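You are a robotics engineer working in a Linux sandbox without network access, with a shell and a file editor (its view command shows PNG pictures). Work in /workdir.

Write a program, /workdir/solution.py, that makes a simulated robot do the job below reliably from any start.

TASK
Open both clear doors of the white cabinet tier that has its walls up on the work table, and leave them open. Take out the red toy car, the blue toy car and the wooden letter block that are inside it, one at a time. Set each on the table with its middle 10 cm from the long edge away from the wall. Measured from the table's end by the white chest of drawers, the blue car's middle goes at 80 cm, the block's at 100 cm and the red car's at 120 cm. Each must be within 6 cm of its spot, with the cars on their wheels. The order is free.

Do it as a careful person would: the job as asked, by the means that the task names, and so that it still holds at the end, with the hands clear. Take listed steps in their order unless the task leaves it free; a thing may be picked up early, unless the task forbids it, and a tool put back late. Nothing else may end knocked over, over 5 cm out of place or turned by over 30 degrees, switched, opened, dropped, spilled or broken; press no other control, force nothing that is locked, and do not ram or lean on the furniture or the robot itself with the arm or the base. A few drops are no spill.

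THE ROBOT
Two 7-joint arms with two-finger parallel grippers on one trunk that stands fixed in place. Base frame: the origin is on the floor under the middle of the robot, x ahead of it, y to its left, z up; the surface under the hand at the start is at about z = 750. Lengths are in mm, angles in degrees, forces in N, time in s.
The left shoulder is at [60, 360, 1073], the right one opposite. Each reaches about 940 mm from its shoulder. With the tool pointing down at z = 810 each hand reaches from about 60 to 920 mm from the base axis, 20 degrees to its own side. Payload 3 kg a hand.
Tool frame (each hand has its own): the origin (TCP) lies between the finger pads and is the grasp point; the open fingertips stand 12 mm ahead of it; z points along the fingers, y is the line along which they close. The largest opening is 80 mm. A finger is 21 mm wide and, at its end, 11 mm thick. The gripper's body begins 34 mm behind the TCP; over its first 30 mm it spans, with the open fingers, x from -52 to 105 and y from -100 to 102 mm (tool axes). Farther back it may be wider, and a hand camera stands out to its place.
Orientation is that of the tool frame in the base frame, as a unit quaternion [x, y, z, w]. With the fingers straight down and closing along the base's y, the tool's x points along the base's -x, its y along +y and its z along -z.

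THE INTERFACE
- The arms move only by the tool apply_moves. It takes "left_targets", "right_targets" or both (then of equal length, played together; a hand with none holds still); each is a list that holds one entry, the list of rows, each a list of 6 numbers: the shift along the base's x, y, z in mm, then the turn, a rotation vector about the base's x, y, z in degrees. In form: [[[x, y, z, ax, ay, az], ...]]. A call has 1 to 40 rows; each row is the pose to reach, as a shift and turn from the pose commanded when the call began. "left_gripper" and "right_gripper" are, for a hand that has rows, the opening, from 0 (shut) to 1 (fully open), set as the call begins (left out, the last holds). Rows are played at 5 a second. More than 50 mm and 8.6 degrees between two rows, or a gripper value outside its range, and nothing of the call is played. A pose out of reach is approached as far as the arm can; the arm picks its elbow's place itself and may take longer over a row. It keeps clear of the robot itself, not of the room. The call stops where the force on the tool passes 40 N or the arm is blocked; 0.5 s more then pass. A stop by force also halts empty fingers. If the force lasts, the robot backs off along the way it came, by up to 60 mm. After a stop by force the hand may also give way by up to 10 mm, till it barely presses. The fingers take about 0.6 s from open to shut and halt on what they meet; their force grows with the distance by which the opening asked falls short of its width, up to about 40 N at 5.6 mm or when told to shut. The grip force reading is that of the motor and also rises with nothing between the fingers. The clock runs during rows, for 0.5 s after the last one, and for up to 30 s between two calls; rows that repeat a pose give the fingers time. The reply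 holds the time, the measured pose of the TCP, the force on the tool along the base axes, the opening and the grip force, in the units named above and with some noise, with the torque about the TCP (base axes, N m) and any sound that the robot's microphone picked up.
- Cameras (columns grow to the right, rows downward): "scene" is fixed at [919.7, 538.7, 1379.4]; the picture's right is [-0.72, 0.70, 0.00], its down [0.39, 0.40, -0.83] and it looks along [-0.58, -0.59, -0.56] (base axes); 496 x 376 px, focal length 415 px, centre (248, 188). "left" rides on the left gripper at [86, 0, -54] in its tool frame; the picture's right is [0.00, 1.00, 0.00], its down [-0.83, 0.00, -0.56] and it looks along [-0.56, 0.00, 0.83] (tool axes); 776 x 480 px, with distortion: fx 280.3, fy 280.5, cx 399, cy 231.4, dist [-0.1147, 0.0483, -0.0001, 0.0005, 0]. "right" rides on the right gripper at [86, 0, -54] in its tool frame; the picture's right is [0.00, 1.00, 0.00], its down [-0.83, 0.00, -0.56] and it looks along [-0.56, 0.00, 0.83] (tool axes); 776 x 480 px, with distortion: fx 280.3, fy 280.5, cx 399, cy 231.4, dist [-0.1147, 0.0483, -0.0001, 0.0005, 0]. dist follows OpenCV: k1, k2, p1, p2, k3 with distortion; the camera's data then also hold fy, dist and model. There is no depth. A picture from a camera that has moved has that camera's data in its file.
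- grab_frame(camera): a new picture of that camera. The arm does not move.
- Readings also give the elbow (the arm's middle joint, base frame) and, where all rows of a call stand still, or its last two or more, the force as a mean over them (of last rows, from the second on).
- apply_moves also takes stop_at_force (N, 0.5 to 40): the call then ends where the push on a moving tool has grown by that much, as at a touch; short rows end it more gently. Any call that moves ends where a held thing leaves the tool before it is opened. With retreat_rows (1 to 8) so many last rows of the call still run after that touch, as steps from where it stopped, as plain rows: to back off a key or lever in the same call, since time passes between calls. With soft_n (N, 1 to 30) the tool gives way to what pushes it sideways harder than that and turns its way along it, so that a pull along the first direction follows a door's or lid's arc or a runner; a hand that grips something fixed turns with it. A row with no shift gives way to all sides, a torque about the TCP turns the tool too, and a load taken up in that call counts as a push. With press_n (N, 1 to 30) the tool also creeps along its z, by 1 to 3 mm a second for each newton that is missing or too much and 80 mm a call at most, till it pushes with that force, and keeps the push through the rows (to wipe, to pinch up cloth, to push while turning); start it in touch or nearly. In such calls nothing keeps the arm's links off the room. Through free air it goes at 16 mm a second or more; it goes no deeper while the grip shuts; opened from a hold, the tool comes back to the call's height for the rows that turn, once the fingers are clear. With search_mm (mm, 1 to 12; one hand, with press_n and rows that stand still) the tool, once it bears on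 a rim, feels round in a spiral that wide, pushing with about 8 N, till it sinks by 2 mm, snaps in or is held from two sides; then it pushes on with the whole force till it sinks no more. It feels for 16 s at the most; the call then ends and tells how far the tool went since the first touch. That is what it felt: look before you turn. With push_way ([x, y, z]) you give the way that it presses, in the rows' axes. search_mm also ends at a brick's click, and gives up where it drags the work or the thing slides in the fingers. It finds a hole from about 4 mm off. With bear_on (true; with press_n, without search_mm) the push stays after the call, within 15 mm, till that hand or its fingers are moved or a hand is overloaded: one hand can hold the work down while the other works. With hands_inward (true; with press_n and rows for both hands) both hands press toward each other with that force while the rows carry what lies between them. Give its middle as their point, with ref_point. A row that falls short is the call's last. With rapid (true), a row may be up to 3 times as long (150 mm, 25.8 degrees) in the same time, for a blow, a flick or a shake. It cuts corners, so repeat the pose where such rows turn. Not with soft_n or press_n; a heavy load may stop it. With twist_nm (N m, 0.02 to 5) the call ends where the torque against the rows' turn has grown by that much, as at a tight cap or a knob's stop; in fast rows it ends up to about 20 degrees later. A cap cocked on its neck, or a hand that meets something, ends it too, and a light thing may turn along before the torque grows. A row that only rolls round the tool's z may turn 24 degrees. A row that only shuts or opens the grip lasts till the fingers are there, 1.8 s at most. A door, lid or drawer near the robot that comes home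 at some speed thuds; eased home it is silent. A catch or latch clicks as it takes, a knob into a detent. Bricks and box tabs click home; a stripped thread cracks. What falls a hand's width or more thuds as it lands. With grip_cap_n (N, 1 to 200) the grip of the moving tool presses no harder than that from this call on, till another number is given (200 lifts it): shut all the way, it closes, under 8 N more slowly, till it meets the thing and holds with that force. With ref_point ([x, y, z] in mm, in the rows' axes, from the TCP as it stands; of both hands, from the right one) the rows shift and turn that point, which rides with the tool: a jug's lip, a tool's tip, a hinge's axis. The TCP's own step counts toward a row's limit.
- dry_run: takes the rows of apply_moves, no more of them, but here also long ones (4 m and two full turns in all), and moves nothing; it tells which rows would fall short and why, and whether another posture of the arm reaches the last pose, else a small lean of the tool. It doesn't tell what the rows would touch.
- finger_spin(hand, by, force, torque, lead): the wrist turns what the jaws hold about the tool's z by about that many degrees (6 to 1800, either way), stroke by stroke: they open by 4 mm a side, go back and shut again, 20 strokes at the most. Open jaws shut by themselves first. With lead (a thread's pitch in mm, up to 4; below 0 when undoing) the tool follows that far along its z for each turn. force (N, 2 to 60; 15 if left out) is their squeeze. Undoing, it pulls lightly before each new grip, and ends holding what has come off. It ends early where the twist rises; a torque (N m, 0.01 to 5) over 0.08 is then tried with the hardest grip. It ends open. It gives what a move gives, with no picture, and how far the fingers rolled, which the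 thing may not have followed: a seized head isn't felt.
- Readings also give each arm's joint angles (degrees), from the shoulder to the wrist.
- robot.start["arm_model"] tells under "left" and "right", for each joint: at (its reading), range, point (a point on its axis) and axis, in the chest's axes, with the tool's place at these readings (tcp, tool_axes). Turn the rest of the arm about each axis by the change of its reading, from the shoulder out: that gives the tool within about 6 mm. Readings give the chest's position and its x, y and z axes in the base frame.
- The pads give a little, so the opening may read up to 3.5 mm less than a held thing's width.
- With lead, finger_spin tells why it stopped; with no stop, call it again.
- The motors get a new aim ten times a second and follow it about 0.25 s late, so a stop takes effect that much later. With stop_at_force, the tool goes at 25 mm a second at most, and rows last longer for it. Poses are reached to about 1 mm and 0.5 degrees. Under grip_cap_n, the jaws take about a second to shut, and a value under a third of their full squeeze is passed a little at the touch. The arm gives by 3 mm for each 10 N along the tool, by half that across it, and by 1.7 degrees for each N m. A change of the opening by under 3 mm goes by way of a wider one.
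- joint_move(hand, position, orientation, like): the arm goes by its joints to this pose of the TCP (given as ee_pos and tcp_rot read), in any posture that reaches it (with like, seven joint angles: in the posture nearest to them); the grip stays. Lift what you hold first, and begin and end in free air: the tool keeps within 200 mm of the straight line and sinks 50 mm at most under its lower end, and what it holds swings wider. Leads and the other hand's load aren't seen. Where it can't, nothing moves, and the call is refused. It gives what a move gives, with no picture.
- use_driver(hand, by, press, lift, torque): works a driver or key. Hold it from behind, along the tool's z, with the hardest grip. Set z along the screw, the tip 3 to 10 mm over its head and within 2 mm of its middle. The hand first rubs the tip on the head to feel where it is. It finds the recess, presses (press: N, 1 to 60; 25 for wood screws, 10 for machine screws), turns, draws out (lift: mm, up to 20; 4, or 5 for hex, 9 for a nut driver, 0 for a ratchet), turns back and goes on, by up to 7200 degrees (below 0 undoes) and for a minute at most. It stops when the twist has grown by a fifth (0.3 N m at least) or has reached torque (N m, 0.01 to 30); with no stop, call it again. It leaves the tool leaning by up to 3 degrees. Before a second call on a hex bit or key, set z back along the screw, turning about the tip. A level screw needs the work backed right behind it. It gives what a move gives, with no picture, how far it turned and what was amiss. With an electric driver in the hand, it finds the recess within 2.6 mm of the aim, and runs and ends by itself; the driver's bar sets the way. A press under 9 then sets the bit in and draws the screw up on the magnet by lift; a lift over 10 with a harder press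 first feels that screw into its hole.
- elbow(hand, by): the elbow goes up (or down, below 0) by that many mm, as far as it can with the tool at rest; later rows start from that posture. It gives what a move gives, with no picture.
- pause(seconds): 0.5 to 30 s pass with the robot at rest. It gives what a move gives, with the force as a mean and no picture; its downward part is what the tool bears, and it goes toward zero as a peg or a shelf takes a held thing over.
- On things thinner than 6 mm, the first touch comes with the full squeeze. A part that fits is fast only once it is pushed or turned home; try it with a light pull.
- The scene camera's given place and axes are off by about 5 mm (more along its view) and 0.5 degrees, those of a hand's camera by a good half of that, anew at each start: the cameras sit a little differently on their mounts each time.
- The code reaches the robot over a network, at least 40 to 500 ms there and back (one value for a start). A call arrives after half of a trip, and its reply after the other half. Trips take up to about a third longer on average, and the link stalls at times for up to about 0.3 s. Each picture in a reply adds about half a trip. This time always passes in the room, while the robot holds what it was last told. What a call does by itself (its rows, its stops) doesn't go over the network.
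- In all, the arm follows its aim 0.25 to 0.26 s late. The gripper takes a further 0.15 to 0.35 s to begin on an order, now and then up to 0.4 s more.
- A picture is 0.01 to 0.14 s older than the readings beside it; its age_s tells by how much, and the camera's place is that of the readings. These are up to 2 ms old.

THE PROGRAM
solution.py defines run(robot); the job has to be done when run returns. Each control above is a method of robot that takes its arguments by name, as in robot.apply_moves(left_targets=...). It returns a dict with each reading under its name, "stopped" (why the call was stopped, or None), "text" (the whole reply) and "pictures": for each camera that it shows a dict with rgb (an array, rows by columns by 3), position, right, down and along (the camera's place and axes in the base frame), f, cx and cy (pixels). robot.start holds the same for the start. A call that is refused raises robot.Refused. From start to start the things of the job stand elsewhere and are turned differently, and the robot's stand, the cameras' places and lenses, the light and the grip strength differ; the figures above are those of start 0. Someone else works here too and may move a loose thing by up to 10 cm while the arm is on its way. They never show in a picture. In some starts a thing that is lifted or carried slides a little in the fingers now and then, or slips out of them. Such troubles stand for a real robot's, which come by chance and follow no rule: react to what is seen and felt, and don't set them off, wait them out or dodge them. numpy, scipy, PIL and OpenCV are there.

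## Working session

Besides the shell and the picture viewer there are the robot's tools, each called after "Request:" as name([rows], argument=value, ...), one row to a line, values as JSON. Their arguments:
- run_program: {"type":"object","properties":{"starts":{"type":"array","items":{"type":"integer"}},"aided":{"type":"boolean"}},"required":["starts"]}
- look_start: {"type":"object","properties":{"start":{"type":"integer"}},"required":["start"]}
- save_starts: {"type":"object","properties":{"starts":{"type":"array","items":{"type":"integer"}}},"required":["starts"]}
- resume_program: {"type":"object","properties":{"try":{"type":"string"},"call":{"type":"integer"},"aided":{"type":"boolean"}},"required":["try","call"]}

Start 0 reads:
time_s: 0.0
left_ee_pos: [539.0, 248.7, 1022.5]
left_tcp_rot: [0.0, 1.0, 0.0, 0.0]
left_ft_force: [-0.1, -0.8, 1.1]
left_torque: [0.01, 0.0, 0.03]
left_width: 80.0
left_grip_force: 0.1
left_joint angles: [6.6, -6.2, 6.4, 133.4, 0.9, 52.8, 12.4]
left_elbow: [105.2, 343.8, 1395.5]
right_ee_pos: [618.9, -290.0, 1034.5]
right_tcp_rot: [0.0, 1.0, 0.0, 0.0]
right_ft_force: [0.3, -0.1, 0.7]
right_torque: [0.0, 0.03, -0.01]
right_width: 79.8
right_grip_force: 0.1
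right_joint angles: [5.1, 4.7, 2.1, 118.2, -0.2, 57.0, 7.3]
right_elbow: [170.2, -345.2, 1381.0]
chest position: [-0.0, 0.1, 1073.0]
chest axes: [[1.0, 0.0, 0.0], [0.0, 1.0, 0.0], [0.0, 0.0, 1.0]]
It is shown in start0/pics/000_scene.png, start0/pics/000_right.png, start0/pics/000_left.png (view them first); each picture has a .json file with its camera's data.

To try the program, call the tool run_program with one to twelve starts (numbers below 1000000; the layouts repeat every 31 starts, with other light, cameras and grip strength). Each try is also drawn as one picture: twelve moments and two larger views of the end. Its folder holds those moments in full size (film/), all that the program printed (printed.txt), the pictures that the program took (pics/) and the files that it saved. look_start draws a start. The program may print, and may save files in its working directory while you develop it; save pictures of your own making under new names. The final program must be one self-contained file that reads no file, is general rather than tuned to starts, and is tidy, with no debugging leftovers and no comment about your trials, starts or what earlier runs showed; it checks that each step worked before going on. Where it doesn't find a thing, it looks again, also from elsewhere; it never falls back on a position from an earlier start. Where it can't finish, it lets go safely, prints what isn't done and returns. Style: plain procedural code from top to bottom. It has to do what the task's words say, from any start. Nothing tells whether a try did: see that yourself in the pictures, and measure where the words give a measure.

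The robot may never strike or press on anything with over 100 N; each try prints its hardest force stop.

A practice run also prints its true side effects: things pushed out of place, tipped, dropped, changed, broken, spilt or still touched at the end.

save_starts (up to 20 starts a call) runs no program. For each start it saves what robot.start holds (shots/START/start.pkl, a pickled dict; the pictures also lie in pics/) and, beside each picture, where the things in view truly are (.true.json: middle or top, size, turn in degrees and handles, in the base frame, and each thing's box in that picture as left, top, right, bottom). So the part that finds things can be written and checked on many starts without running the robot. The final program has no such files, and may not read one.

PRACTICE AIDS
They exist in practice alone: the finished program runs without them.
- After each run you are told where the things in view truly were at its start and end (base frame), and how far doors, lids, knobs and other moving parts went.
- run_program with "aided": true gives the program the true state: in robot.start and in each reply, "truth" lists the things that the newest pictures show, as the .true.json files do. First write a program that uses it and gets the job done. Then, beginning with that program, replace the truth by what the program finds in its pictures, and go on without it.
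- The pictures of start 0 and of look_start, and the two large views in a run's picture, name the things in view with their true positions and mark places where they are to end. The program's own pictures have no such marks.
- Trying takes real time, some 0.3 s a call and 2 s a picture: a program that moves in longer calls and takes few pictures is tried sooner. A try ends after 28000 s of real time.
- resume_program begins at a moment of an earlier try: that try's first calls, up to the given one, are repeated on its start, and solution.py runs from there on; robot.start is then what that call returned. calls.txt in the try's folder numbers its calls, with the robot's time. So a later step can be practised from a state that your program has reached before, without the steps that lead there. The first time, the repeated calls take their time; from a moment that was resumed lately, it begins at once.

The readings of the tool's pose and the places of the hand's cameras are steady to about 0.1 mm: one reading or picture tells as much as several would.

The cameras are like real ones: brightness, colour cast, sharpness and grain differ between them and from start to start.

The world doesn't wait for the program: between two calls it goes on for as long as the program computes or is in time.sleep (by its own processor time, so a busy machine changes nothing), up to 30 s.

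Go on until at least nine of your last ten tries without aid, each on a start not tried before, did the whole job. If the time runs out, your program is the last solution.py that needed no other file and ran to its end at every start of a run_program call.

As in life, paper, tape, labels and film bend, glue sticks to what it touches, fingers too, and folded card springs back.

```bash
cd /workdir; ls -la . start0 start0/pics; cat start0/pics/*.json; nproc; free -g; python3 -c "import cv2,scipy,numpy,sys;print(cv2.__version__,scipy.__version__,numpy.__version__,sys.version)"; pip list 2>/dev/null
```

```text
.:
total 16
drwxr-xr-x  4 agent agent 4096 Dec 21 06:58 .
drwxr-xr-x 22 root  root  4096 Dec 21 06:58 ..
drwxr-xr-x  2 agent agent 4096 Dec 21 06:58 pics
drwxr-xr-x  3 agent agent 4096 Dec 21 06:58 start0

start0:
total 12
drwxr-xr-x 3 agent agent 4096 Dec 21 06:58 .
drwxr-xr-x 4 agent agent 4096 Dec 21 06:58 ..
drwxr-xr-x 2 agent agent 4096 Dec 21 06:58 pics

start0/pics:
total 1168
drwxr-xr-x 2 agent agent   4096 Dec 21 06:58 .
drwxr-xr-x 3 agent agent   4096 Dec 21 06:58 ..
-rw-r--r-- 1 agent agent    273 Jan  1  1970 000_left.json
-rw-r--r-- 1 agent agent 424920 Jan  1  1970 000_left.png
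-rw-r--r-- 1 agent agent    273 Jan  1  1970 000_right.json
-rw-r--r-- 1 agent agent 442765 Jan  1  1970 000_right.png
-rw-r--r-- 1 agent agent    194 Jan  1  1970 000_scene.json
-rw-r--r-- 1 agent agent 301615 Jan  1  1970 000_scene.png
{"position": [452.6, 247.7, 1076.7], "right": [-0.0007, 1.0, -0.0002], "down": [0.8274, 0.0006, 0.5617], "along": [0.5617, 0.0002, -0.8274], "f": 280.3, "cx": 399.0, "cy": 231.4, "fy": 280.5, "dist": [-0.1147, 0.0483, -0.0001, 0.0005, 0], "model": "radial", "age_s": 0.033}{"position": [532.5, -290.0, 1088.2], "right": [-0.0007, 1.0, 0.0001], "down": [0.8274, 0.0005, 0.5616], "along": [0.5616, 0.0004, -0.8274], "f": 280.3, "cx": 399.0, "cy": 231.4, "fy": 280.5, "dist": [-0.1147, 0.0483, -0.0001, 0.0005, 0], "model": "radial", "age_s": 0.032}{"position": [919.7, 538.7, 1379.4], "right": [-0.7163, 0.6978, 0.0], "down": [0.3892, 0.3995, -0.83], "along": [-0.5792, -0.5945, -0.5578], "f": 414.9, "cx": 248.0, "cy": 188.0, "age_s": 0.089}2
               total        used        free      shared  buff/cache   available
Mem:               3           0           3           0           0           3
Swap:              0           0           0
4.12.0 1.16.1 2.3.5 3.13.15 (main, Aug  5 2026, 12:25:43) [GCC 15.3.0]
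```

View /workdir/start0/pics/000_scene.png

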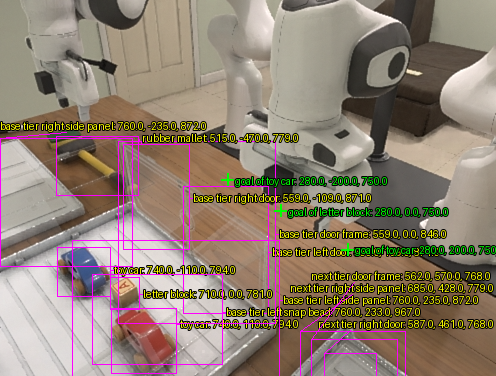

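View /workdir/start0/pics/000_left.png

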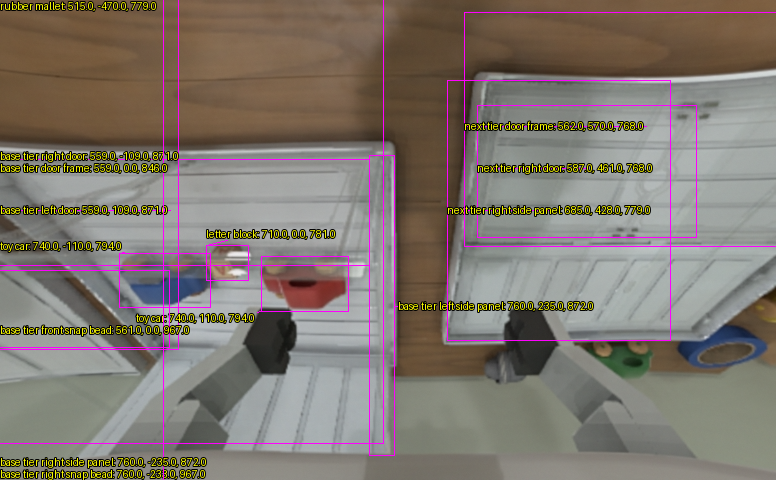

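View /workdir/start0/pics/000_right.png

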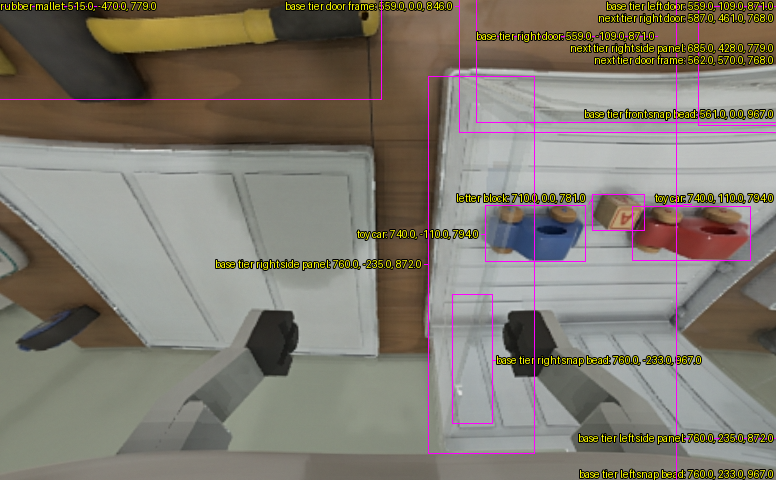

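Request:
save_starts(starts=[0,1,2,3,4,5,6,7,8,9,10,11,12,13,14,15,16,17,18,19])

```text
shots/0: start.pkl, pics/000_scene.true.json, pics/000_right.true.json, pics/000_left.true.json
shots/1: start.pkl, pics/000_scene.true.json, pics/000_right.true.json, pics/000_left.true.json
shots/2: start.pkl, pics/000_scene.true.json, pics/000_right.true.json, pics/000_left.true.json
shots/3: start.pkl, pics/000_scene.true.json, pics/000_right.true.json, pics/000_left.true.json
shots/4: start.pkl, pics/000_scene.true.json, pics/000_right.true.json, pics/000_left.true.json
shots/5: start.pkl, pics/000_scene.true.json, pics/000_right.true.json, pics/000_left.true.json
shots/6: start.pkl, pics/000_scene.true.json, pics/000_right.true.json, pics/000_left.true.json
shots/7: start.pkl, pics/000_scene.true.json, pics/000_right.true.json, pics/000_left.true.json
shots/8: start.pkl, pics/000_scene.true.json, pics/000_right.true.json, pics/000_left.true.json
shots/9: start.pkl, pics/000_scene.true.json, pics/000_right.true.json, pics/000_left.true.json
shots/10: start.pkl, pics/000_scene.true.json, pics/000_right.true.json, pics/000_left.true.json
shots/11: start.pkl, pics/000_scene.true.json, pics/000_right.true.json, pics/000_left.true.json
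shots/12: start.pkl, pics/000_scene.true.json, pics/000_right.true.json, pics/000_left.true.json
shots/13: start.pkl, pics/000_scene.true.json, pics/000_right.true.json, pics/000_left.true.json
shots/14: start.pkl, pics/000_scene.true.json, pics/000_right.true.json, pics/000_left.true.json
shots/15: start.pkl, pics/000_scene.true.json, pics/000_right.true.json, pics/000_left.true.json
shots/16: start.pkl, pics/000_scene.true.json, pics/000_right.true.json, pics/000_left.true.json
shots/17: start.pkl, pics/000_scene.true.json, pics/000_right.true.json, pics/000_left.true.json
shots/18: start.pkl, pics/000_scene.true.json, pics/000_right.true.json, pics/000_left.true.json
shots/19: start.pkl, pics/000_scene.true.json, pics/000_right.true.json, pics/000_left.true.json
```

Request:
look_start(start=1)

```text
time_s: 0.0
left_ee_pos: [573.2, 258.9, 1103.3]
left_tcp_rot: [0.0, 1.0, 0.0, 0.0]
left_ft_force: [-0.3, 0.8, -0.2]
left_torque: [0.02, 0.02, 0.04]
left_width: 80.0
left_grip_force: 0.1
left_joint angles: [6.3, -5.5, 4.7, 120.1, 0.5, 65.4, 10.7]
left_elbow: [110.0, 348.6, 1397.9]
right_ee_pos: [517.1, -240.2, 1060.0]
right_tcp_rot: [0.0, 1.0, 0.0, 0.0]
right_ft_force: [-0.3, 0.2, 0.6]
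right_torque: [0.02, -0.01, 0.0]
right_width: 80.1
right_grip_force: 0.1
right_joint angles: [7.6, -12.1, 6.9, 133.8, 1.7, 58.2, 13.4]
right_elbow: [69.0, -347.1, 1396.8]
chest position: [-0.1, 0.0, 1073.2]
chest axes: [[1.0, -0.0002, 0.0], [0.0002, 1.0, 0.0], [0.0, 0.0, 1.0]]
pictures: runs/002_start1/pics/000_scene.png, runs/002_start1/pics/000_right.png, runs/002_start1/pics/000_left.png
```

```bash
cd /workdir; ls -R shots/0 runs pics; cat shots/0/pics/000_scene.true.json; echo; python3 -c "
import pickle
d=pickle.load(open('shots/0/start.pkl','rb'))
for k,v in d.items():
    if k=='pictures':
        for c,p in v.items(): print(c,{a:(b if a!='rgb' else b.shape) for a,b in p.items()})
    else: print(k,v)
"
```

```text
pics:

runs:
002_start1

runs/002_start1:
pics

runs/002_start1/pics:
000_left.json
000_left.png
000_right.json
000_right.png
000_scene.json
000_scene.png

shots/0:
pics
start.pkl

shots/0/pics:
000_left.json
000_left.png
000_left.true.json
000_right.json
000_right.png
000_right.true.json
000_scene.json
000_scene.png
000_scene.true.json
{"time_s": 0.0, "things": [{"name": "base tier left door", "centre": [559.0, 109.0, 871.0], "handles": [[557.0, 16.0, 871.0]], "moves": "turns", "axis": [0.0, 0.0, -1.0], "pivot": [559.0, 213.0, 790.0], "now": 0.0, "shut_open": [0.0, 150.0], "box": [183, 186, 268, 313]}, {"name": "base tier right door", "centre": [559.0, -109.0, 871.0], "handles": [[557.0, -16.0, 871.0]], "moves": "turns", "axis": [0.0, 0.0, 1.0], "pivot": [559.0, -213.0, 790.0], "now": 0.0, "shut_open": [0.0, 150.0], "box": [123, 144, 189, 249]}, {"name": "toy car", "centre": [740.0, 110.0, 794.0], "size": [125.0, 62.0, 62.0], "yaw": -90.0, "tilt": 0, "foot_top_z": [763.0, 825.0], "box": [111, 308, 176, 373]}, {"name": "work table front strip", "top":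 [305.0, 0.0, 750.0], "size": [1200.0, 240.0], "yaw": -90.0}, {"name": "toy car", "centre": [740.0, -110.0, 794.0], "size": [125.0, 62.0, 62.0], "yaw": -90.0, "tilt": 0, "foot_top_z": [763.0, 825.0], "box": [57, 247, 110, 296]}, {"name": "letter block", "centre": [710.0, 0.0, 781.0], "size": [36.0, 36.0, 36.0], "yaw": -90.0, "tilt": 0, "foot_top_z": [763.0, 799.0], "box": [110, 277, 139, 309]}, {"name": "base tier right snap bead", "centre": [760.0, -233.0, 967.0], "moves": "slides", "axis": [0.0, 0.0, -1.0], "now": 0.0, "shut_open": [0.0, 4.0]}, {"name": "base tier right side panel", "centre": [760.0, -235.0, 872.0], "handles": [[760.0, -235.0, 952.0]], "moves": "turns", "axis": [1.0, 0.0, 0.0], "pivot": [760.0, -235.0, 779.0], "now": 90.0, "shut_open": [0.0, 90.0], "box": [0, 138, 132, 266]}, {"name": "base tier left snap bead", "centre": [760.0, 233.0, 967.0], "moves": "slides", "axis": [0.0, 0.0, -1.0], "now": 0.0, "shut_open": [0.0, 4.0], "box": [92, 274, 222, 364]}, {"name": "base tier front snap bead", "centre": [561.0, 0.0, 967.0], "moves": "slides", "axis": [0.0, 0.0, -1.0], "now": 0.0, "shut_open": [0.0, 4.0]}, {"name": "base tier left side panel", "centre": [760.0, 235.0, 872.0], "handles": [[760.0, 235.0, 952.0]], "moves": "turns", "axis": [-1.0, 0.0, 0.0], "pivot": [760.0, 235.0, 779.0], "now": 90.0, "shut_open": [0.0, 90.0], "box": [72, 240, 279, 376]}, {"name": "base tier door frame", "centre": [559.0, 0.0, 846.0], "handles": [[559.0, 0.0, 963.0]], "moves": "turns", "axis": [0.0, -1.0, 0.0], "pivot": [559.0, 0.0, 768.0], "now": 90.0, "shut_open": [0.0, 90.0], "box": [118, 141, 275, 323]}, {"name": "next tier right door", "centre": [587.0, 461.0, 768.0], "handles": [[587.0, 554.0, 770.0]], "moves": "turns", "axis": [1.0, 0.0, 0.0], "pivot": [506.0, 357.0, 768.0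], "now": -0.0, "shut_open": [0.0, 150.0], "box": [324, 353, 376, 376]}, {"name": "next tier right side panel", "centre": [685.0, 428.0, 779.0], "handles": [[685.0, 508.0, 779.0]], "moves": "turns", "axis": [1.0, 0.0, 0.0], "pivot": [685.0, 335.0, 779.0], "now": -0.0, "shut_open": [0.0, 90.0], "box": [300, 331, 405, 376]}, {"name": "rubber mallet", "centre": [515.0, -470.0, 779.0], "size": [319.0, 101.0, 58.0], "yaw": -86.0, "tilt": 0, "foot_top_z": [750.0, 808.0], "handles": [[508.0, -370.0, 765.0]], "box": [56, 136, 138, 195]}, {"name": "next tier door frame", "centre": [562.0, 570.0, 768.0], "handles": [[679.0, 570.0, 768.0]], "moves": "turns", "axis": [0.0, -1.0, 0.0], "pivot": [484.0, 570.0, 768.0], "now": -0.0, "shut_open": [0.0, 90.0], "box": [311, 339, 397, 376]}]}
stopped None
text time_s: 0.0
left_ee_pos: [539.0, 248.7, 1022.5]
left_tcp_rot: [0.0, 1.0, 0.0, 0.0]
left_ft_force: [-0.1, -0.8, 1.1]
left_torque: [0.01, 0.0, 0.03]
left_width: 80.0
left_grip_force: 0.1
left_joint angles: [6.6, -6.2, 6.4, 133.4, 0.9, 52.8, 12.4]
left_elbow: [105.2, 343.8, 1395.5]
right_ee_pos: [618.9, -290.0, 1034.5]
right_tcp_rot: [0.0, 1.0, 0.0, 0.0]
right_ft_force: [0.3, -0.1, 0.7]
right_torque: [0.0, 0.03, -0.01]
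right_width: 79.8
right_grip_force: 0.1
right_joint angles: [5.1, 4.7, 2.1, 118.2, -0.2, 57.0, 7.3]
right_elbow: [170.2, -345.2, 1381.0]
chest position: [-0.0, 0.1, 1073.0]
chest axes: [[1.0, 0.0, 0.0], [0.0, 1.0, 0.0], [0.0, 0.0, 1.0]]
time_s 0.0
left_ee_pos [539.0, 248.7, 1022.5]
left_tcp_rot [0.0, 1.0, 0.0, 0.0]
left_ft_force [-0.1, -0.8, 1.1]
left_torque [0.01, 0.0, 0.03]
left_width 80.0
left_grip_force 0.1
left_joint angles [6.6, -6.2, 6.4, 133.4, 0.9, 52.8, 12.4]
left_elbow [105.2, 343.8, 1395.5]
right_ee_pos [618.9, -290.0, 1034.5]
right_tcp_rot [0.0, 1.0, 0.0, 0.0]
right_ft_force [0.3, -0.1, 0.7]
right_torque [0.0, 0.03, -0.01]
right_width 79.8
right_grip_force 0.1
right_joint angles [5.1, 4.7, 2.1, 118.2, -0.2, 57.0, 7.3]
right_elbow [170.2, -345.2, 1381.0]
chest position [-0.0, 0.1, 1073.0]
chest axes [[1.0, 0.0, 0.0], [0.0, 1.0, 0.0], [0.0, 0.0, 1.0]]
scene {'position': array([ 919.7,  538.7, 1379.4]), 'right': array([-0.7163,  0.6978,  0.    ]), 'down': array([ 0.3892,  0.3995, -0.83  ]), 'along': array([-0.5792, -0.5945, -0.5578]), 'f': 414.9, 'cx': 248.0, 'cy': 188.0, 'age_s': 0.089, 'rgb': (376, 496, 3)}
right {'position': array([ 532.5, -290. , 1088.2]), 'right': array([-7.e-04,  1.e+00,  1.e-04]), 'down': array([8.274e-01, 5.000e-04, 5.616e-01]), 'along': array([ 5.616e-01,  4.000e-04, -8.274e-01]), 'f': 280.3, 'cx': 399.0, 'cy': 231.4, 'fy': 280.5, 'dist': array([-1.147e-01,  4.830e-02, -1.000e-04,  5.000e-04,  0.000e+00]), 'model': 'radial', 'age_s': 0.032, 'rgb': (480, 776, 3)}
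left {'position': array([ 452.6,  247.7, 1076.7]), 'right': array([-7.e-04,  1.e+00, -2.e-04]), 'down': array([8.274e-01, 6.000e-04, 5.617e-01]), 'along': array([ 5.617e-01,  2.000e-04, -8.274e-01]), 'f': 280.3, 'cx': 399.0, 'cy': 231.4, 'fy': 280.5, 'dist': array([-1.147e-01,  4.830e-02, -1.000e-04,  5.000e-04,  0.000e+00]), 'model': 'radial', 'age_s': 0.033, 'rgb': (480, 776, 3)}
arm_model {'left': {'at': [6.6, -6.22, 6.4, 133.38, 0.87, 52.8, 12.43], 'range': [[-164.0, 164.0], [-99.0, 99.0], [-164.0, 164.0], [6.0, 174.0], [-164.0, 164.0], [-33.0, 179.0], [-209.0, 119.0]], 'point': [[60.0, 360.0, 0.0], [60.0, 360.0, 0.0], [26.0, 363.9, 314.1], [105.9, 345.4, 323.0], [453.0, 267.6, 156.6], [453.0, 267.6, 156.6], [539.0, 248.7, 49.6]], 'axis': [[0.0, 0.0, -1.0], [0.1149, 0.9934, 0.0], [0.1076, -0.0124, -0.9941], [0.2243, 0.9745, 0.0121], [-0.7779, 0.1715, 0.6045], [0.2153, 0.9766, -0.0001], [-0.0001, 0.0001, 1.0]], 'slides': [False, False, False, False, False, False, False], 'tcp': [539.0, 248.6, -50.4], 'tool_axes': [[-1.0, 0.0, -0.0001], [0.0, 1.0, -0.0001], [0.0001, -0.0001, -1.0]]}, 'right': {'at': [5.07, 4.74, 2.09, 118.25, -0.21, 57.02, 7.27], 'range': [[-164.0, 164.0], [-99.0, 99.0], [-164.0, 164.0], [6.0, 174.0], [-164.0, 164.0], [-33.0, 179.0], [-209.0, 119.0]], 'point': [[60.0, -360.0, 0.0], [60.0, -360.0, 0.0], [86.0, -357.7, 314.9], [167.6, -347.4, 308.1], [531.7, -301.3, 168.3], [531.7, -301.3, 168.3], [619.0, -290.2, 61.3]], 'axis': [[0.0, 0.0, 1.0], [-0.0884, 0.9961, 0.0], [0.0823, 0.0073, 0.9966], [-0.1245, 0.9922, 0.003], [0.8321, 0.1061, -0.5443], [-0.1265, 0.992, -0.0001], [0.0001, -0.0001, -1.0]], 'slides': [False, False, False, False, False, False, False], 'tcp': [619.0, -290.2, -38.7], 'tool_axes': [[-1.0, 0.0, -0.0001], [0.0, 1.0, -0.0001], [0.0001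, -0.0001, -1.0]]}}
```

View /workdir/runs/002_start1/pics/000_scene.png

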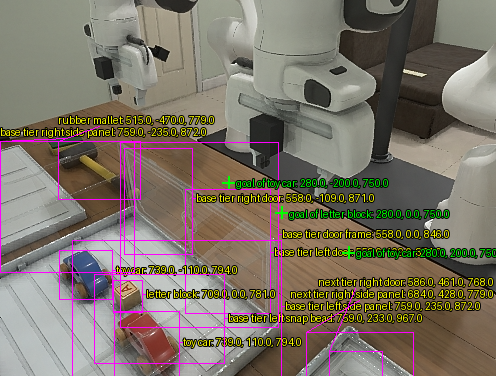

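```bash
cd /workdir; cat > tab.py <<'E'
import json,pickle,glob,sys,os
for s in sorted(int(x) for x in os.listdir('shots')):
    d=pickle.load(open(f'shots/{s}/start.pkl','rb'))
    th={}
    for c in ['scene','left','right']:
        for t in json.load(open(f'shots/{s}/pics/000_{c}.true.json'))['things']:
            th[(t['name'],tuple(t.get('centre',t.get('top'))))]=t
    print('==',s,'L',d['left_ee_pos'],d['left_tcp_rot'],'R',d['right_ee_pos'],d['right_tcp_rot'],'scene',d['pictures']['scene']['position'],d['pictures']['scene']['f'], d['pictures']['left']['f'])
    for (n,c),t in sorted(th.items()):
        if any(k in n for k in ['base tier left door','base tier right door','toy car','letter','work table','mallet']) or s==0:
            print('   ',n,c,{k:v for k,v in t.items() if k in('yaw','pivot','handles','now','size')})
E
python3 tab.py
```

```text
== 0 L [539.0, 248.7, 1022.5] [0.0, 1.0, 0.0, 0.0] R [618.9, -290.0, 1034.5] [0.0, 1.0, 0.0, 0.0] scene [ 919.7  538.7 1379.4] 414.9 280.3
    base tier door frame (559.0, 0.0, 846.0) {'handles': [[559.0, 0.0, 963.0]], 'pivot': [559.0, 0.0, 768.0], 'now': 90.0}
    base tier front snap bead (561.0, 0.0, 967.0) {'now': 0.0}
    base tier left door (559.0, 109.0, 871.0) {'handles': [[557.0, 16.0, 871.0]], 'pivot': [559.0, 213.0, 790.0], 'now': 0.0}
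    base tier left side panel (760.0, 235.0, 872.0) {'handles': [[760.0, 235.0, 952.0]], 'pivot': [760.0, 235.0, 779.0], 'now': 90.0}
    base tier left snap bead (760.0, 233.0, 967.0) {'now': 0.0}
    base tier right door (559.0, -109.0, 871.0) {'handles': [[557.0, -16.0, 871.0]], 'pivot': [559.0, -213.0, 790.0], 'now': 0.0}
    base tier right side panel (760.0, -235.0, 872.0) {'handles': [[760.0, -235.0, 952.0]], 'pivot': [760.0, -235.0, 779.0], 'now': 90.0}
    base tier right snap bead (760.0, -233.0, 967.0) {'now': 0.0}
    letter block (710.0, 0.0, 781.0) {'size': [36.0, 36.0, 36.0], 'yaw': -90.0}
    next tier door frame (562.0, 570.0, 768.0) {'handles': [[679.0, 570.0, 768.0]], 'pivot': [484.0, 570.0, 768.0], 'now': -0.0}
    next tier right door (587.0, 461.0, 768.0) {'handles': [[587.0, 554.0, 770.0]], 'pivot': [506.0, 357.0, 768.0], 'now': -0.0}
    next tier right side panel (685.0, 428.0, 779.0) {'handles': [[685.0, 508.0, 779.0]], 'pivot': [685.0, 335.0, 779.0], 'now': -0.0}
    rubber mallet (515.0, -470.0, 779.0) {'size': [319.0, 101.0, 58.0], 'yaw': -86.0, 'handles': [[508.0, -370.0, 765.0]]}
    toy car (740.0, -110.0, 794.0) {'size': [125.0, 62.0, 62.0], 'yaw': -90.0}
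    toy car (740.0, 110.0, 794.0) {'size': [125.0, 62.0, 62.0], 'yaw': -90.0}
    work table front strip (305.0, 0.0, 750.0) {'size': [1200.0, 240.0], 'yaw': -90.0}
== 1 L [573.2, 258.9, 1103.3] [0.0, 1.0, 0.0, 0.0] R [517.1, -240.2, 1060.0] [0.0, 1.0, 0.0, 0.0] scene [ 923.9  556.1 1375.5] 420.8 280.3
    base tier left door (558.0, 109.0, 871.0) {'handles': [[556.0, 16.0, 871.0]], 'pivot': [558.0, 213.0, 790.0], 'now': 0.0}
    base tier right door (558.0, -109.0, 871.0) {'handles': [[556.0, -16.0, 871.0]], 'pivot': [558.0, -213.0, 790.0], 'now': 0.0}
    letter block (709.0, 0.0, 781.0) {'size': [36.0, 36.0, 36.0], 'yaw': -90.0}
    rubber mallet (515.0, -470.0, 779.0) {'size': [319.0, 101.0, 58.0], 'yaw': -86.0, 'handles': [[508.0, -370.0, 765.0]]}
    toy car (739.0, -110.0, 794.0) {'size': [125.0, 62.0, 62.0], 'yaw': -90.0}
    toy car (739.0, 110.0, 794.0) {'size': [125.0, 62.0, 62.0], 'yaw': -90.0}
    work table front strip (305.0, 0.0, 750.0) {'size': [1200.0, 240.0], 'yaw': -90.0}
== 2 L [560.3, 282.2, 1108.9] [0.0, 1.0, 0.0, 0.0] R [511.5, -159.2, 1026.6] [0.0, 1.0, 0.0, 0.0] scene [1021.6 -402.4 1484.1] 360.7 280.3
    base tier left door (615.0, 109.0, 871.0) {'handles': [[613.0, 16.0, 871.0]], 'pivot': [615.0, 213.0, 790.0], 'now': 0.0}
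    base tier right door (615.0, -109.0, 871.0) {'handles': [[613.0, -16.0, 871.0]], 'pivot': [615.0, -213.0, 790.0], 'now': 0.0}
    letter block (766.0, 0.0, 781.0) {'size': [36.0, 36.0, 36.0], 'yaw': -90.0}
    toy car (796.0, -110.0, 794.0) {'size': [125.0, 62.0, 62.0], 'yaw': -90.0}
    toy car (796.0, 110.0, 794.0) {'size': [125.0, 62.0, 62.0], 'yaw': -90.0}
    work table front strip (355.0, 0.0, 750.0) {'size': [1200.0, 240.0], 'yaw': -90.0}
== 3 L [550.5, 215.3, 1026.7] [0.0, 1.0, 0.0, 0.0] R [562.1, -226.4, 1090.2] [0.0, 1.0, 0.0, 0.0] scene [ 237.4 -693.6 1512.6] 429.7 280.3
    base tier left door (584.0, 74.0, 871.0) {'handles': [[582.0, -19.0, 871.0]], 'pivot': [584.0, 178.0, 790.0], 'now': 0.0}
    base tier right door (584.0, -144.0, 871.0) {'handles': [[582.0, -51.0, 871.0]], 'pivot': [584.0, -248.0, 790.0], 'now': 0.0}
    letter block (735.0, -35.0, 781.0) {'size': [36.0, 36.0, 36.0], 'yaw': -90.0}
    toy car (765.0, -145.0, 794.0) {'size': [125.0, 62.0, 62.0], 'yaw': -90.0}
    toy car (765.0, 75.0, 794.0) {'size': [125.0, 62.0, 62.0], 'yaw': -90.0}
    work table front strip (305.0, 0.0, 750.0) {'size': [1200.0, 240.0], 'yaw': -90.0}
== 4 L [610.4, 230.9, 1020.3] [0.0, 1.0, 0.0, 0.0] R [519.0, -223.0, 1069.3] [0.0, 1.0, 0.0, 0.0] scene [ 904.1 -581.6 1427.4] 437.6 280.3
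    base tier left door (561.0, 59.0, 871.0) {'handles': [[559.0, -34.0, 871.0]], 'pivot': [561.0, 163.0, 790.0], 'now': 0.0}
    base tier right door (561.0, -159.0, 871.0) {'handles': [[559.0, -66.0, 871.0]], 'pivot': [561.0, -263.0, 790.0], 'now': 0.0}
    letter block (712.0, -50.0, 781.0) {'size': [36.0, 36.0, 36.0], 'yaw': -90.0}
    toy car (742.0, -160.0, 794.0) {'size': [125.0, 62.0, 62.0], 'yaw': -90.0}
    toy car (742.0, 60.0, 794.0) {'size': [125.0, 62.0, 62.0], 'yaw': -90.0}
    work table front strip (305.0, -50.0, 750.0) {'size': [1200.0, 240.0], 'yaw': -90.0}
== 5 L [651.8, 164.5, 1073.0] [0.0, 1.0, 0.0, 0.0] R [526.8, -306.1, 1010.7] [0.0, 1.0, 0.0, 0.0] scene [ 922.9 -119.8 1673.7] 340.1 280.3
    base tier left door (584.0, 67.0, 871.0) {'handles': [[582.0, -26.0, 871.0]], 'pivot': [584.0, 171.0, 790.0], 'now': 0.0}
    base tier right door (584.0, -151.0, 871.0) {'handles': [[582.0, -58.0, 871.0]], 'pivot': [584.0, -255.0, 790.0], 'now': 0.0}
    letter block (735.0, -42.0, 781.0) {'size': [36.0, 36.0, 36.0], 'yaw': -90.0}
    rubber mallet (515.0, -470.0, 779.0) {'size': [319.0, 101.0, 58.0], 'yaw': -86.0, 'handles': [[508.0, -370.0, 765.0]]}
    toy car (765.0, -152.0, 794.0) {'size': [125.0, 62.0, 62.0], 'yaw': -90.0}
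    toy car (765.0, 68.0, 794.0) {'size': [125.0, 62.0, 62.0], 'yaw': -90.0}
    work table front strip (305.0, 0.0, 750.0) {'size': [1200.0, 240.0], 'yaw': -90.0}
== 6 L [570.3, 179.1, 1028.2] [0.0, 1.0, 0.0, 0.0] R [531.9, -232.9, 1059.0] [0.0, 1.0, 0.0, 0.0] scene [ 938.6   21.5 1665.4] 381.3 280.3
    base tier left door (584.0, 62.0, 871.0) {'handles': [[582.0, -31.0, 871.0]], 'pivot': [584.0, 166.0, 790.0], 'now': 0.0}
    base tier right door (584.0, -156.0, 871.0) {'handles': [[582.0, -63.0, 871.0]], 'pivot': [584.0, -260.0, 790.0], 'now': 0.0}
    letter block (735.0, -47.0, 781.0) {'size': [36.0, 36.0, 36.0], 'yaw': -90.0}
    rubber mallet (515.0, -470.0, 779.0) {'size': [319.0, 101.0, 58.0], 'yaw': -86.0, 'handles': [[508.0, -370.0, 765.0]]}
    toy car (765.0, -157.0, 794.0) {'size': [125.0, 62.0, 62.0], 'yaw': -90.0}
    toy car (765.0, 63.0, 794.0) {'size': [125.0, 62.0, 62.0], 'yaw': -90.0}
    work table front strip (305.0, 0.0, 750.0) {'size': [1200.0, 240.0], 'yaw': -90.0}
== 7 L [472.7, 202.1, 1042.6] [0.0, 1.0, 0.0, 0.0] R [568.7, -273.7, 1100.0] [0.0, 1.0, 0.0, 0.0] scene [ 933.   560.  1377.8] 418.3 280.3
    base tier left door (584.0, 87.0, 871.0) {'handles': [[582.0, -6.0, 871.0]], 'pivot': [584.0, 191.0, 790.0], 'now': 0.0}
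    base tier right door (584.0, -131.0, 871.0) {'handles': [[582.0, -38.0, 871.0]], 'pivot': [584.0, -235.0, 790.0], 'now': 0.0}
    letter block (735.0, -22.0, 781.0) {'size': [36.0, 36.0, 36.0], 'yaw': -90.0}
    rubber mallet (515.0, -470.0, 779.0) {'size': [319.0, 101.0, 58.0], 'yaw': -86.0, 'handles': [[508.0, -370.0, 765.0]]}
    toy car (765.0, -132.0, 794.0) {'size': [125.0, 62.0, 62.0], 'yaw': -90.0}
    toy car (765.0, 88.0, 794.0) {'size': [125.0, 62.0, 62.0], 'yaw': -90.0}
    work table front strip (305.0, 0.0, 750.0) {'size': [1200.0, 240.0], 'yaw': -90.0}
== 8 L [581.3, 248.9, 1036.0] [0.0, 1.0, 0.0, 0.0] R [532.6, -228.3, 1088.5] [0.0, 1.0, 0.0, 0.0] scene [ 942.2 -263.4 1620.5] 332.8 280.3
    base tier left door (584.0, 84.0, 871.0) {'handles': [[582.0, -9.0, 871.0]], 'pivot': [584.0, 188.0, 790.0], 'now': 0.0}
    base tier right door (584.0, -134.0, 871.0) {'handles': [[582.0, -41.0, 871.0]], 'pivot': [584.0, -238.0, 790.0], 'now': 0.0}
    letter block (735.0, -25.0, 781.0) {'size': [36.0, 36.0, 36.0], 'yaw': -90.0}
    toy car (765.0, -135.0, 794.0) {'size': [125.0, 62.0, 62.0], 'yaw': -90.0}
    toy car (765.0, 85.0, 794.0) {'size': [125.0, 62.0, 62.0], 'yaw': -90.0}
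    work table front strip (305.0, 0.0, 750.0) {'size': [1200.0, 240.0], 'yaw': -90.0}
== 9 L [611.1, 159.4, 1065.1] [0.0, 1.0, 0.0, 0.0] R [445.5, -269.8, 1032.8] [0.0, 1.0, 0.0, 0.0] scene [ 967.8 -480.9 1468.6] 408.7 280.3
    base tier left door (584.0, 83.0, 871.0) {'handles': [[582.0, -10.0, 871.0]], 'pivot': [584.0, 187.0, 790.0], 'now': 0.0}
    base tier right door (584.0, -135.0, 871.0) {'handles': [[582.0, -42.0, 871.0]], 'pivot': [584.0, -239.0, 790.0], 'now': 0.0}
    letter block (735.0, -26.0, 781.0) {'size': [36.0, 36.0, 36.0], 'yaw': -90.0}
    rubber mallet (515.0, -520.0, 779.0) {'size': [319.0, 101.0, 58.0], 'yaw': -86.0, 'handles': [[508.0, -420.0, 765.0]]}
    toy car (765.0, -136.0, 794.0) {'size': [125.0, 62.0, 62.0], 'yaw': -90.0}
    toy car (765.0, 84.0, 794.0) {'size': [125.0, 62.0, 62.0], 'yaw': -90.0}
    work table front strip (305.0, -50.0, 750.0) {'size': [1200.0, 240.0], 'yaw': -90.0}
== 10 L [515.9, 212.3, 1086.0] [0.0, 1.0, 0.0, 0.0] R [548.9, -293.1, 1059.3] [0.0, 1.0, 0.0, 0.0] scene [ 935.6 -111.6 1663.9] 354.2 280.3
    base tier left door (584.0, 76.0, 871.0) {'handles': [[582.0, -17.0, 871.0]], 'pivot': [584.0, 180.0, 790.0], 'now': 0.0}
    base tier right door (584.0, -142.0, 871.0) {'handles': [[582.0, -49.0, 871.0]], 'pivot': [584.0, -246.0, 790.0], 'now': 0.0}
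    letter block (735.0, -33.0, 781.0) {'size': [36.0, 36.0, 36.0], 'yaw': -90.0}
    rubber mallet (515.0, -470.0, 779.0) {'size': [319.0, 101.0, 58.0], 'yaw': -86.0, 'handles': [[508.0, -370.0, 765.0]]}
    toy car (765.0, -143.0, 794.0) {'size': [125.0, 62.0, 62.0], 'yaw': -90.0}
    toy car (765.0, 77.0, 794.0) {'size': [125.0, 62.0, 62.0], 'yaw': -90.0}
    work table front strip (305.0, 0.0, 750.0) {'size': [1200.0, 240.0], 'yaw': -90.0}
== 11 L [550.5, 252.6, 1024.6] [0.0, 1.0, 0.0, 0.0] R [633.0, -289.7, 1086.7] [0.0, 1.0, 0.0, 0.0] scene [ 961.   552.6 1385.5] 416.4 280.3
    base tier left door (608.0, 109.0, 871.0) {'handles': [[606.0, 16.0, 871.0]], 'pivot': [608.0, 213.0, 790.0], 'now': 0.0}
    base tier right door (608.0, -109.0, 871.0) {'handles': [[606.0, -16.0, 871.0]], 'pivot': [608.0, -213.0, 790.0], 'now': 0.0}
    letter block (759.0, 0.0, 781.0) {'size': [36.0, 36.0, 36.0], 'yaw': -90.0}
    rubber mallet (515.0, -470.0, 779.0) {'size': [319.0, 101.0, 58.0], 'yaw': -86.0, 'handles': [[508.0, -370.0, 765.0]]}
    toy car (789.0, -110.0, 794.0) {'size': [125.0, 62.0, 62.0], 'yaw': -90.0}
    toy car (789.0, 110.0, 794.0) {'size': [125.0, 62.0, 62.0], 'yaw': -90.0}
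    work table front strip (305.0, 0.0, 750.0) {'size': [1200.0, 240.0], 'yaw': -90.0}
== 12 L [518.1, 199.8, 1032.0] [0.001, 1.0, 0.0, 0.0] R [599.6, -267.4, 1015.7] [0.0, 1.0, 0.0, 0.0] scene [ 968.2  405.5 1523.2] 389.1 280.3
    base tier left door (597.0, 109.0, 871.0) {'handles': [[595.0, 16.0, 871.0]], 'pivot': [597.0, 213.0, 790.0], 'now': 0.0}
    base tier right door (597.0, -109.0, 871.0) {'handles': [[595.0, -16.0, 871.0]], 'pivot': [597.0, -213.0, 790.0], 'now': 0.0}
    letter block (748.0, 0.0, 781.0) {'size': [36.0, 36.0, 36.0], 'yaw': -90.0}
    rubber mallet (515.0, -470.0, 779.0) {'size': [319.0, 101.0, 58.0], 'yaw': -86.0, 'handles': [[508.0, -370.0, 765.0]]}
    toy car (778.0, -110.0, 794.0) {'size': [125.0, 62.0, 62.0], 'yaw': -90.0}
    toy car (778.0, 110.0, 794.0) {'size': [125.0, 62.0, 62.0], 'yaw': -90.0}
    work table front strip (305.0, 0.0, 750.0) {'size': [1200.0, 240.0], 'yaw': -90.0}
== 13 L [626.1, 270.9, 1101.3] [0.0, 1.0, 0.0, 0.0] R [469.9, -259.8, 1061.6] [0.0, 1.0, 0.0, 0.0] scene [ 933.1 -589.2 1404.8] 441.4 280.3
    base tier left door (584.0, 66.0, 871.0) {'handles': [[582.0, -27.0, 871.0]], 'pivot': [584.0, 170.0, 790.0], 'now': 0.0}
    base tier right door (584.0, -152.0, 871.0) {'handles': [[582.0, -59.0, 871.0]], 'pivot': [584.0, -256.0, 790.0], 'now': 0.0}
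    letter block (735.0, -43.0, 781.0) {'size': [36.0, 36.0, 36.0], 'yaw': -90.0}
    rubber mallet (515.0, -470.0, 779.0) {'size': [319.0, 101.0, 58.0], 'yaw': -86.0, 'handles': [[508.0, -370.0, 765.0]]}
    toy car (765.0, -153.0, 794.0) {'size': [125.0, 62.0, 62.0], 'yaw': -90.0}
    toy car (765.0, 67.0, 794.0) {'size': [125.0, 62.0, 62.0], 'yaw': -90.0}
    work table front strip (305.0, 0.0, 750.0) {'size': [1200.0, 240.0], 'yaw': -90.0}
== 14 L [471.5, 254.3, 1090.1] [0.0, 1.0, 0.0, 0.0] R [541.6, -202.6, 1105.6] [0.0, 1.0, 0.0, 0.0] scene [ 908.6 -515.7 1487.8] 414.8 280.3
    base tier left door (608.0, 109.0, 871.0) {'handles': [[606.0, 16.0, 871.0]], 'pivot': [608.0, 213.0, 790.0], 'now': 0.0}
    base tier right door (608.0, -109.0, 871.0) {'handles': [[606.0, -16.0, 871.0]], 'pivot': [608.0, -213.0, 790.0], 'now': 0.0}
    letter block (759.0, 0.0, 781.0) {'size': [36.0, 36.0, 36.0], 'yaw': -90.0}
    toy car (789.0, -110.0, 794.0) {'size': [125.0, 62.0, 62.0], 'yaw': -90.0}
    toy car (789.0, 110.0, 794.0) {'size': [125.0, 62.0, 62.0], 'yaw': -90.0}
    work table front strip (355.0, 0.0, 750.0) {'size': [1200.0, 240.0], 'yaw': -90.0}
== 15 L [635.8, 290.7, 1073.1] [0.0, 1.0, 0.0, 0.0] R [569.2, -289.3, 1096.7] [0.0, 1.0, 0.0, 0.0] scene [ 136.3 -619.8 1509.2] 516.5 280.3
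    base tier left door (561.0, 109.0, 871.0) {'handles': [[559.0, 16.0, 871.0]], 'pivot': [561.0, 213.0, 790.0], 'now': 0.0}
    base tier right door (561.0, -109.0, 871.0) {'handles': [[559.0, -16.0, 871.0]], 'pivot': [561.0, -213.0, 790.0], 'now': 0.0}
    letter block (712.0, 0.0, 781.0) {'size': [36.0, 36.0, 36.0], 'yaw': -90.0}
    toy car (742.0, -110.0, 794.0) {'size': [125.0, 62.0, 62.0], 'yaw': -90.0}
    toy car (742.0, 110.0, 794.0) {'size': [125.0, 62.0, 62.0], 'yaw': -90.0}
    work table front strip (305.0, 0.0, 750.0) {'size': [1200.0, 240.0], 'yaw': -90.0}
== 16 L [562.4, 123.8, 1105.7] [0.0, 1.0, 0.0, 0.0] R [480.4, -324.7, 1101.2] [0.0, 1.0, 0.0, 0.0] scene [ 922.4 -607.9 1378.8] 451.2 280.3
    base tier left door (563.0, 59.0, 871.0) {'handles': [[561.0, -34.0, 871.0]], 'pivot': [563.0, 163.0, 790.0], 'now': 0.0}
    base tier right door (563.0, -159.0, 871.0) {'handles': [[561.0, -66.0, 871.0]], 'pivot': [563.0, -263.0, 790.0], 'now': 0.0}
    letter block (714.0, -50.0, 781.0) {'size': [36.0, 36.0, 36.0], 'yaw': -90.0}
    rubber mallet (515.0, -520.0, 779.0) {'size': [319.0, 101.0, 58.0], 'yaw': -86.0, 'handles': [[508.0, -420.0, 765.0]]}
    toy car (744.0, -160.0, 794.0) {'size': [125.0, 62.0, 62.0], 'yaw': -90.0}
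    toy car (744.0, 60.0, 794.0) {'size': [125.0, 62.0, 62.0], 'yaw': -90.0}
    work table front strip (305.0, -50.0, 750.0) {'size': [1200.0, 240.0], 'yaw': -90.0}
== 17 L [541.4, 284.1, 1021.1] [0.0, 1.0, 0.0, 0.0] R [554.6, -201.8, 1076.0] [0.0, 1.0, 0.0, 0.0] scene [ 928.4 -482.9 1494. ] 405.5 280.3
    base tier left door (604.0, 109.0, 871.0) {'handles': [[602.0, 16.0, 871.0]], 'pivot': [604.0, 213.0, 790.0], 'now': 0.0}
    base tier right door (604.0, -109.0, 871.0) {'handles': [[602.0, -16.0, 871.0]], 'pivot': [604.0, -213.0, 790.0], 'now': 0.0}
    letter block (755.0, 0.0, 781.0) {'size': [36.0, 36.0, 36.0], 'yaw': -90.0}
    toy car (785.0, -110.0, 794.0) {'size': [125.0, 62.0, 62.0], 'yaw': -90.0}
    toy car (785.0, 110.0, 794.0) {'size': [125.0, 62.0, 62.0], 'yaw': -90.0}
    work table front strip (355.0, 0.0, 750.0) {'size': [1200.0, 240.0], 'yaw': -90.0}
== 18 L [619.1, 174.2, 1038.9] [0.0, 1.0, 0.0, 0.0] R [503.4, -344.9, 1100.9] [0.0, 1.0, 0.0, 0.0] scene [ 945.3 -351.2 1610.5] 333.3 280.3
    base tier left door (584.0, 20.0, 871.0) {'handles': [[582.0, -73.0, 871.0]], 'pivot': [584.0, 124.0, 790.0], 'now': 0.0}
    base tier right door (584.0, -198.0, 871.0) {'handles': [[582.0, -105.0, 871.0]], 'pivot': [584.0, -302.0, 790.0], 'now': 0.0}
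    letter block (735.0, -89.0, 781.0) {'size': [36.0, 36.0, 36.0], 'yaw': -90.0}
    rubber mallet (515.0, -520.0, 779.0) {'size': [319.0, 101.0, 58.0], 'yaw': -86.0, 'handles': [[508.0, -420.0, 765.0]]}
    toy car (765.0, -199.0, 794.0) {'size': [125.0, 62.0, 62.0], 'yaw': -90.0}
    toy car (765.0, 21.0, 794.0) {'size': [125.0, 62.0, 62.0], 'yaw': -90.0}
    work table front strip (305.0, -50.0, 750.0) {'size': [1200.0, 240.0], 'yaw': -90.0}
== 19 L [572.2, 182.0, 1013.3] [0.0, 1.0, 0.0, 0.0] R [631.0, -291.1, 1075.3] [0.0, 1.0, 0.0, 0.0] scene [ 885.9 -258.  1671.6] 332.0 280.3
    base tier left door (584.0, 60.0, 871.0) {'handles': [[582.0, -33.0, 871.0]], 'pivot': [584.0, 164.0, 790.0], 'now': 0.0}
    base tier right door (584.0, -158.0, 871.0) {'handles': [[582.0, -65.0, 871.0]], 'pivot': [584.0, -262.0, 790.0], 'now': 0.0}
    letter block (735.0, -49.0, 781.0) {'size': [36.0, 36.0, 36.0], 'yaw': -90.0}
    rubber mallet (515.0, -470.0, 779.0) {'size': [319.0, 101.0, 58.0], 'yaw': -86.0, 'handles': [[508.0, -370.0, 765.0]]}
    toy car (765.0, -159.0, 794.0) {'size': [125.0, 62.0, 62.0], 'yaw': -90.0}
    toy car (765.0, 61.0, 794.0) {'size': [125.0, 62.0, 62.0], 'yaw': -90.0}
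    work table front strip (305.0, 0.0, 750.0) {'size': [1200.0, 240.0], 'yaw': -90.0}
```

Request:
save_starts(starts=[20,21,22,23,24,25,26,27,28,29,30,31,32,33,34,35,36,37,38,39])

```text
shots/20: start.pkl, pics/000_scene.true.json, pics/000_right.true.json, pics/000_left.true.json
shots/21: start.pkl, pics/000_scene.true.json, pics/000_right.true.json, pics/000_left.true.json
shots/22: start.pkl, pics/000_scene.true.json, pics/000_right.true.json, pics/000_left.true.json
shots/23: start.pkl, pics/000_scene.true.json, pics/000_right.true.json, pics/000_left.true.json
shots/24: start.pkl, pics/000_scene.true.json, pics/000_right.true.json, pics/000_left.true.json
shots/25: start.pkl, pics/000_scene.true.json, pics/000_right.true.json, pics/000_left.true.json
shots/26: start.pkl, pics/000_scene.true.json, pics/000_right.true.json, pics/000_left.true.json
shots/27: start.pkl, pics/000_scene.true.json, pics/000_right.true.json, pics/000_left.true.json
shots/28: start.pkl, pics/000_scene.true.json, pics/000_right.true.json, pics/000_left.true.json
shots/29: start.pkl, pics/000_scene.true.json, pics/000_right.true.json, pics/000_left.true.json
shots/30: start.pkl, pics/000_scene.true.json, pics/000_right.true.json, pics/000_left.true.json
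shots/31: start.pkl, pics/000_scene.true.json, pics/000_right.true.json, pics/000_left.true.json
shots/32: start.pkl, pics/000_scene.true.json, pics/000_right.true.json, pics/000_left.true.json
shots/33: start.pkl, pics/000_scene.true.json, pics/000_right.true.json, pics/000_left.true.json
shots/34: start.pkl, pics/000_scene.true.json, pics/000_right.true.json, pics/000_left.true.json
shots/35: start.pkl, pics/000_scene.true.json, pics/000_right.true.json, pics/000_left.true.json
shots/36: start.pkl, pics/000_scene.true.json, pics/000_right.true.json, pics/000_left.true.json
shots/37: start.pkl, pics/000_scene.true.json, pics/000_right.true.json, pics/000_left.true.json
shots/38: start.pkl, pics/000_scene.true.json, pics/000_right.true.json, pics/000_left.true.json
shots/39: start.pkl, pics/000_scene.true.json, pics/000_right.true.json, pics/000_left.true.json
```

```bash
cd /workdir; mkdir -p view; cat > mont.py <<'E'
import sys,cv2,numpy as np
def montage(files,cols,out,scale=1.0,labels=None):
    ims=[]
    for i,f in enumerate(files):
        im=cv2.imread(f) if isinstance(f,str) else f.copy()
        if scale!=1: im=cv2.resize(im,None,fx=scale,fy=scale,interpolation=cv2.INTER_AREA if scale<1 else cv2.INTER_CUBIC)
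        if labels: cv2.putText(im,str(labels[i]),(5,18),0,0.6,(0,255,255),2)
        ims.append(im)
    h=max(i.shape[0] for i in ims);w=max(i.shape[1] for i in ims)
    rows=(len(ims)+cols-1)//cols
    M=np.zeros((rows*h,cols*w,3),np.uint8)
    for i,im in enumerate(ims):
        r,c=divmod(i,cols);M[r*h:r*h+im.shape[0],c*w:c*w+im.shape[1]]=im
    cv2.imwrite(out,M)
E
python3 -c "
from mont import *
S=list(range(12))
montage([f'shots/{s}/pics/000_scene.png' for s in S],4,'view/a.png',1,S)
"
```

```text
(no output)
```

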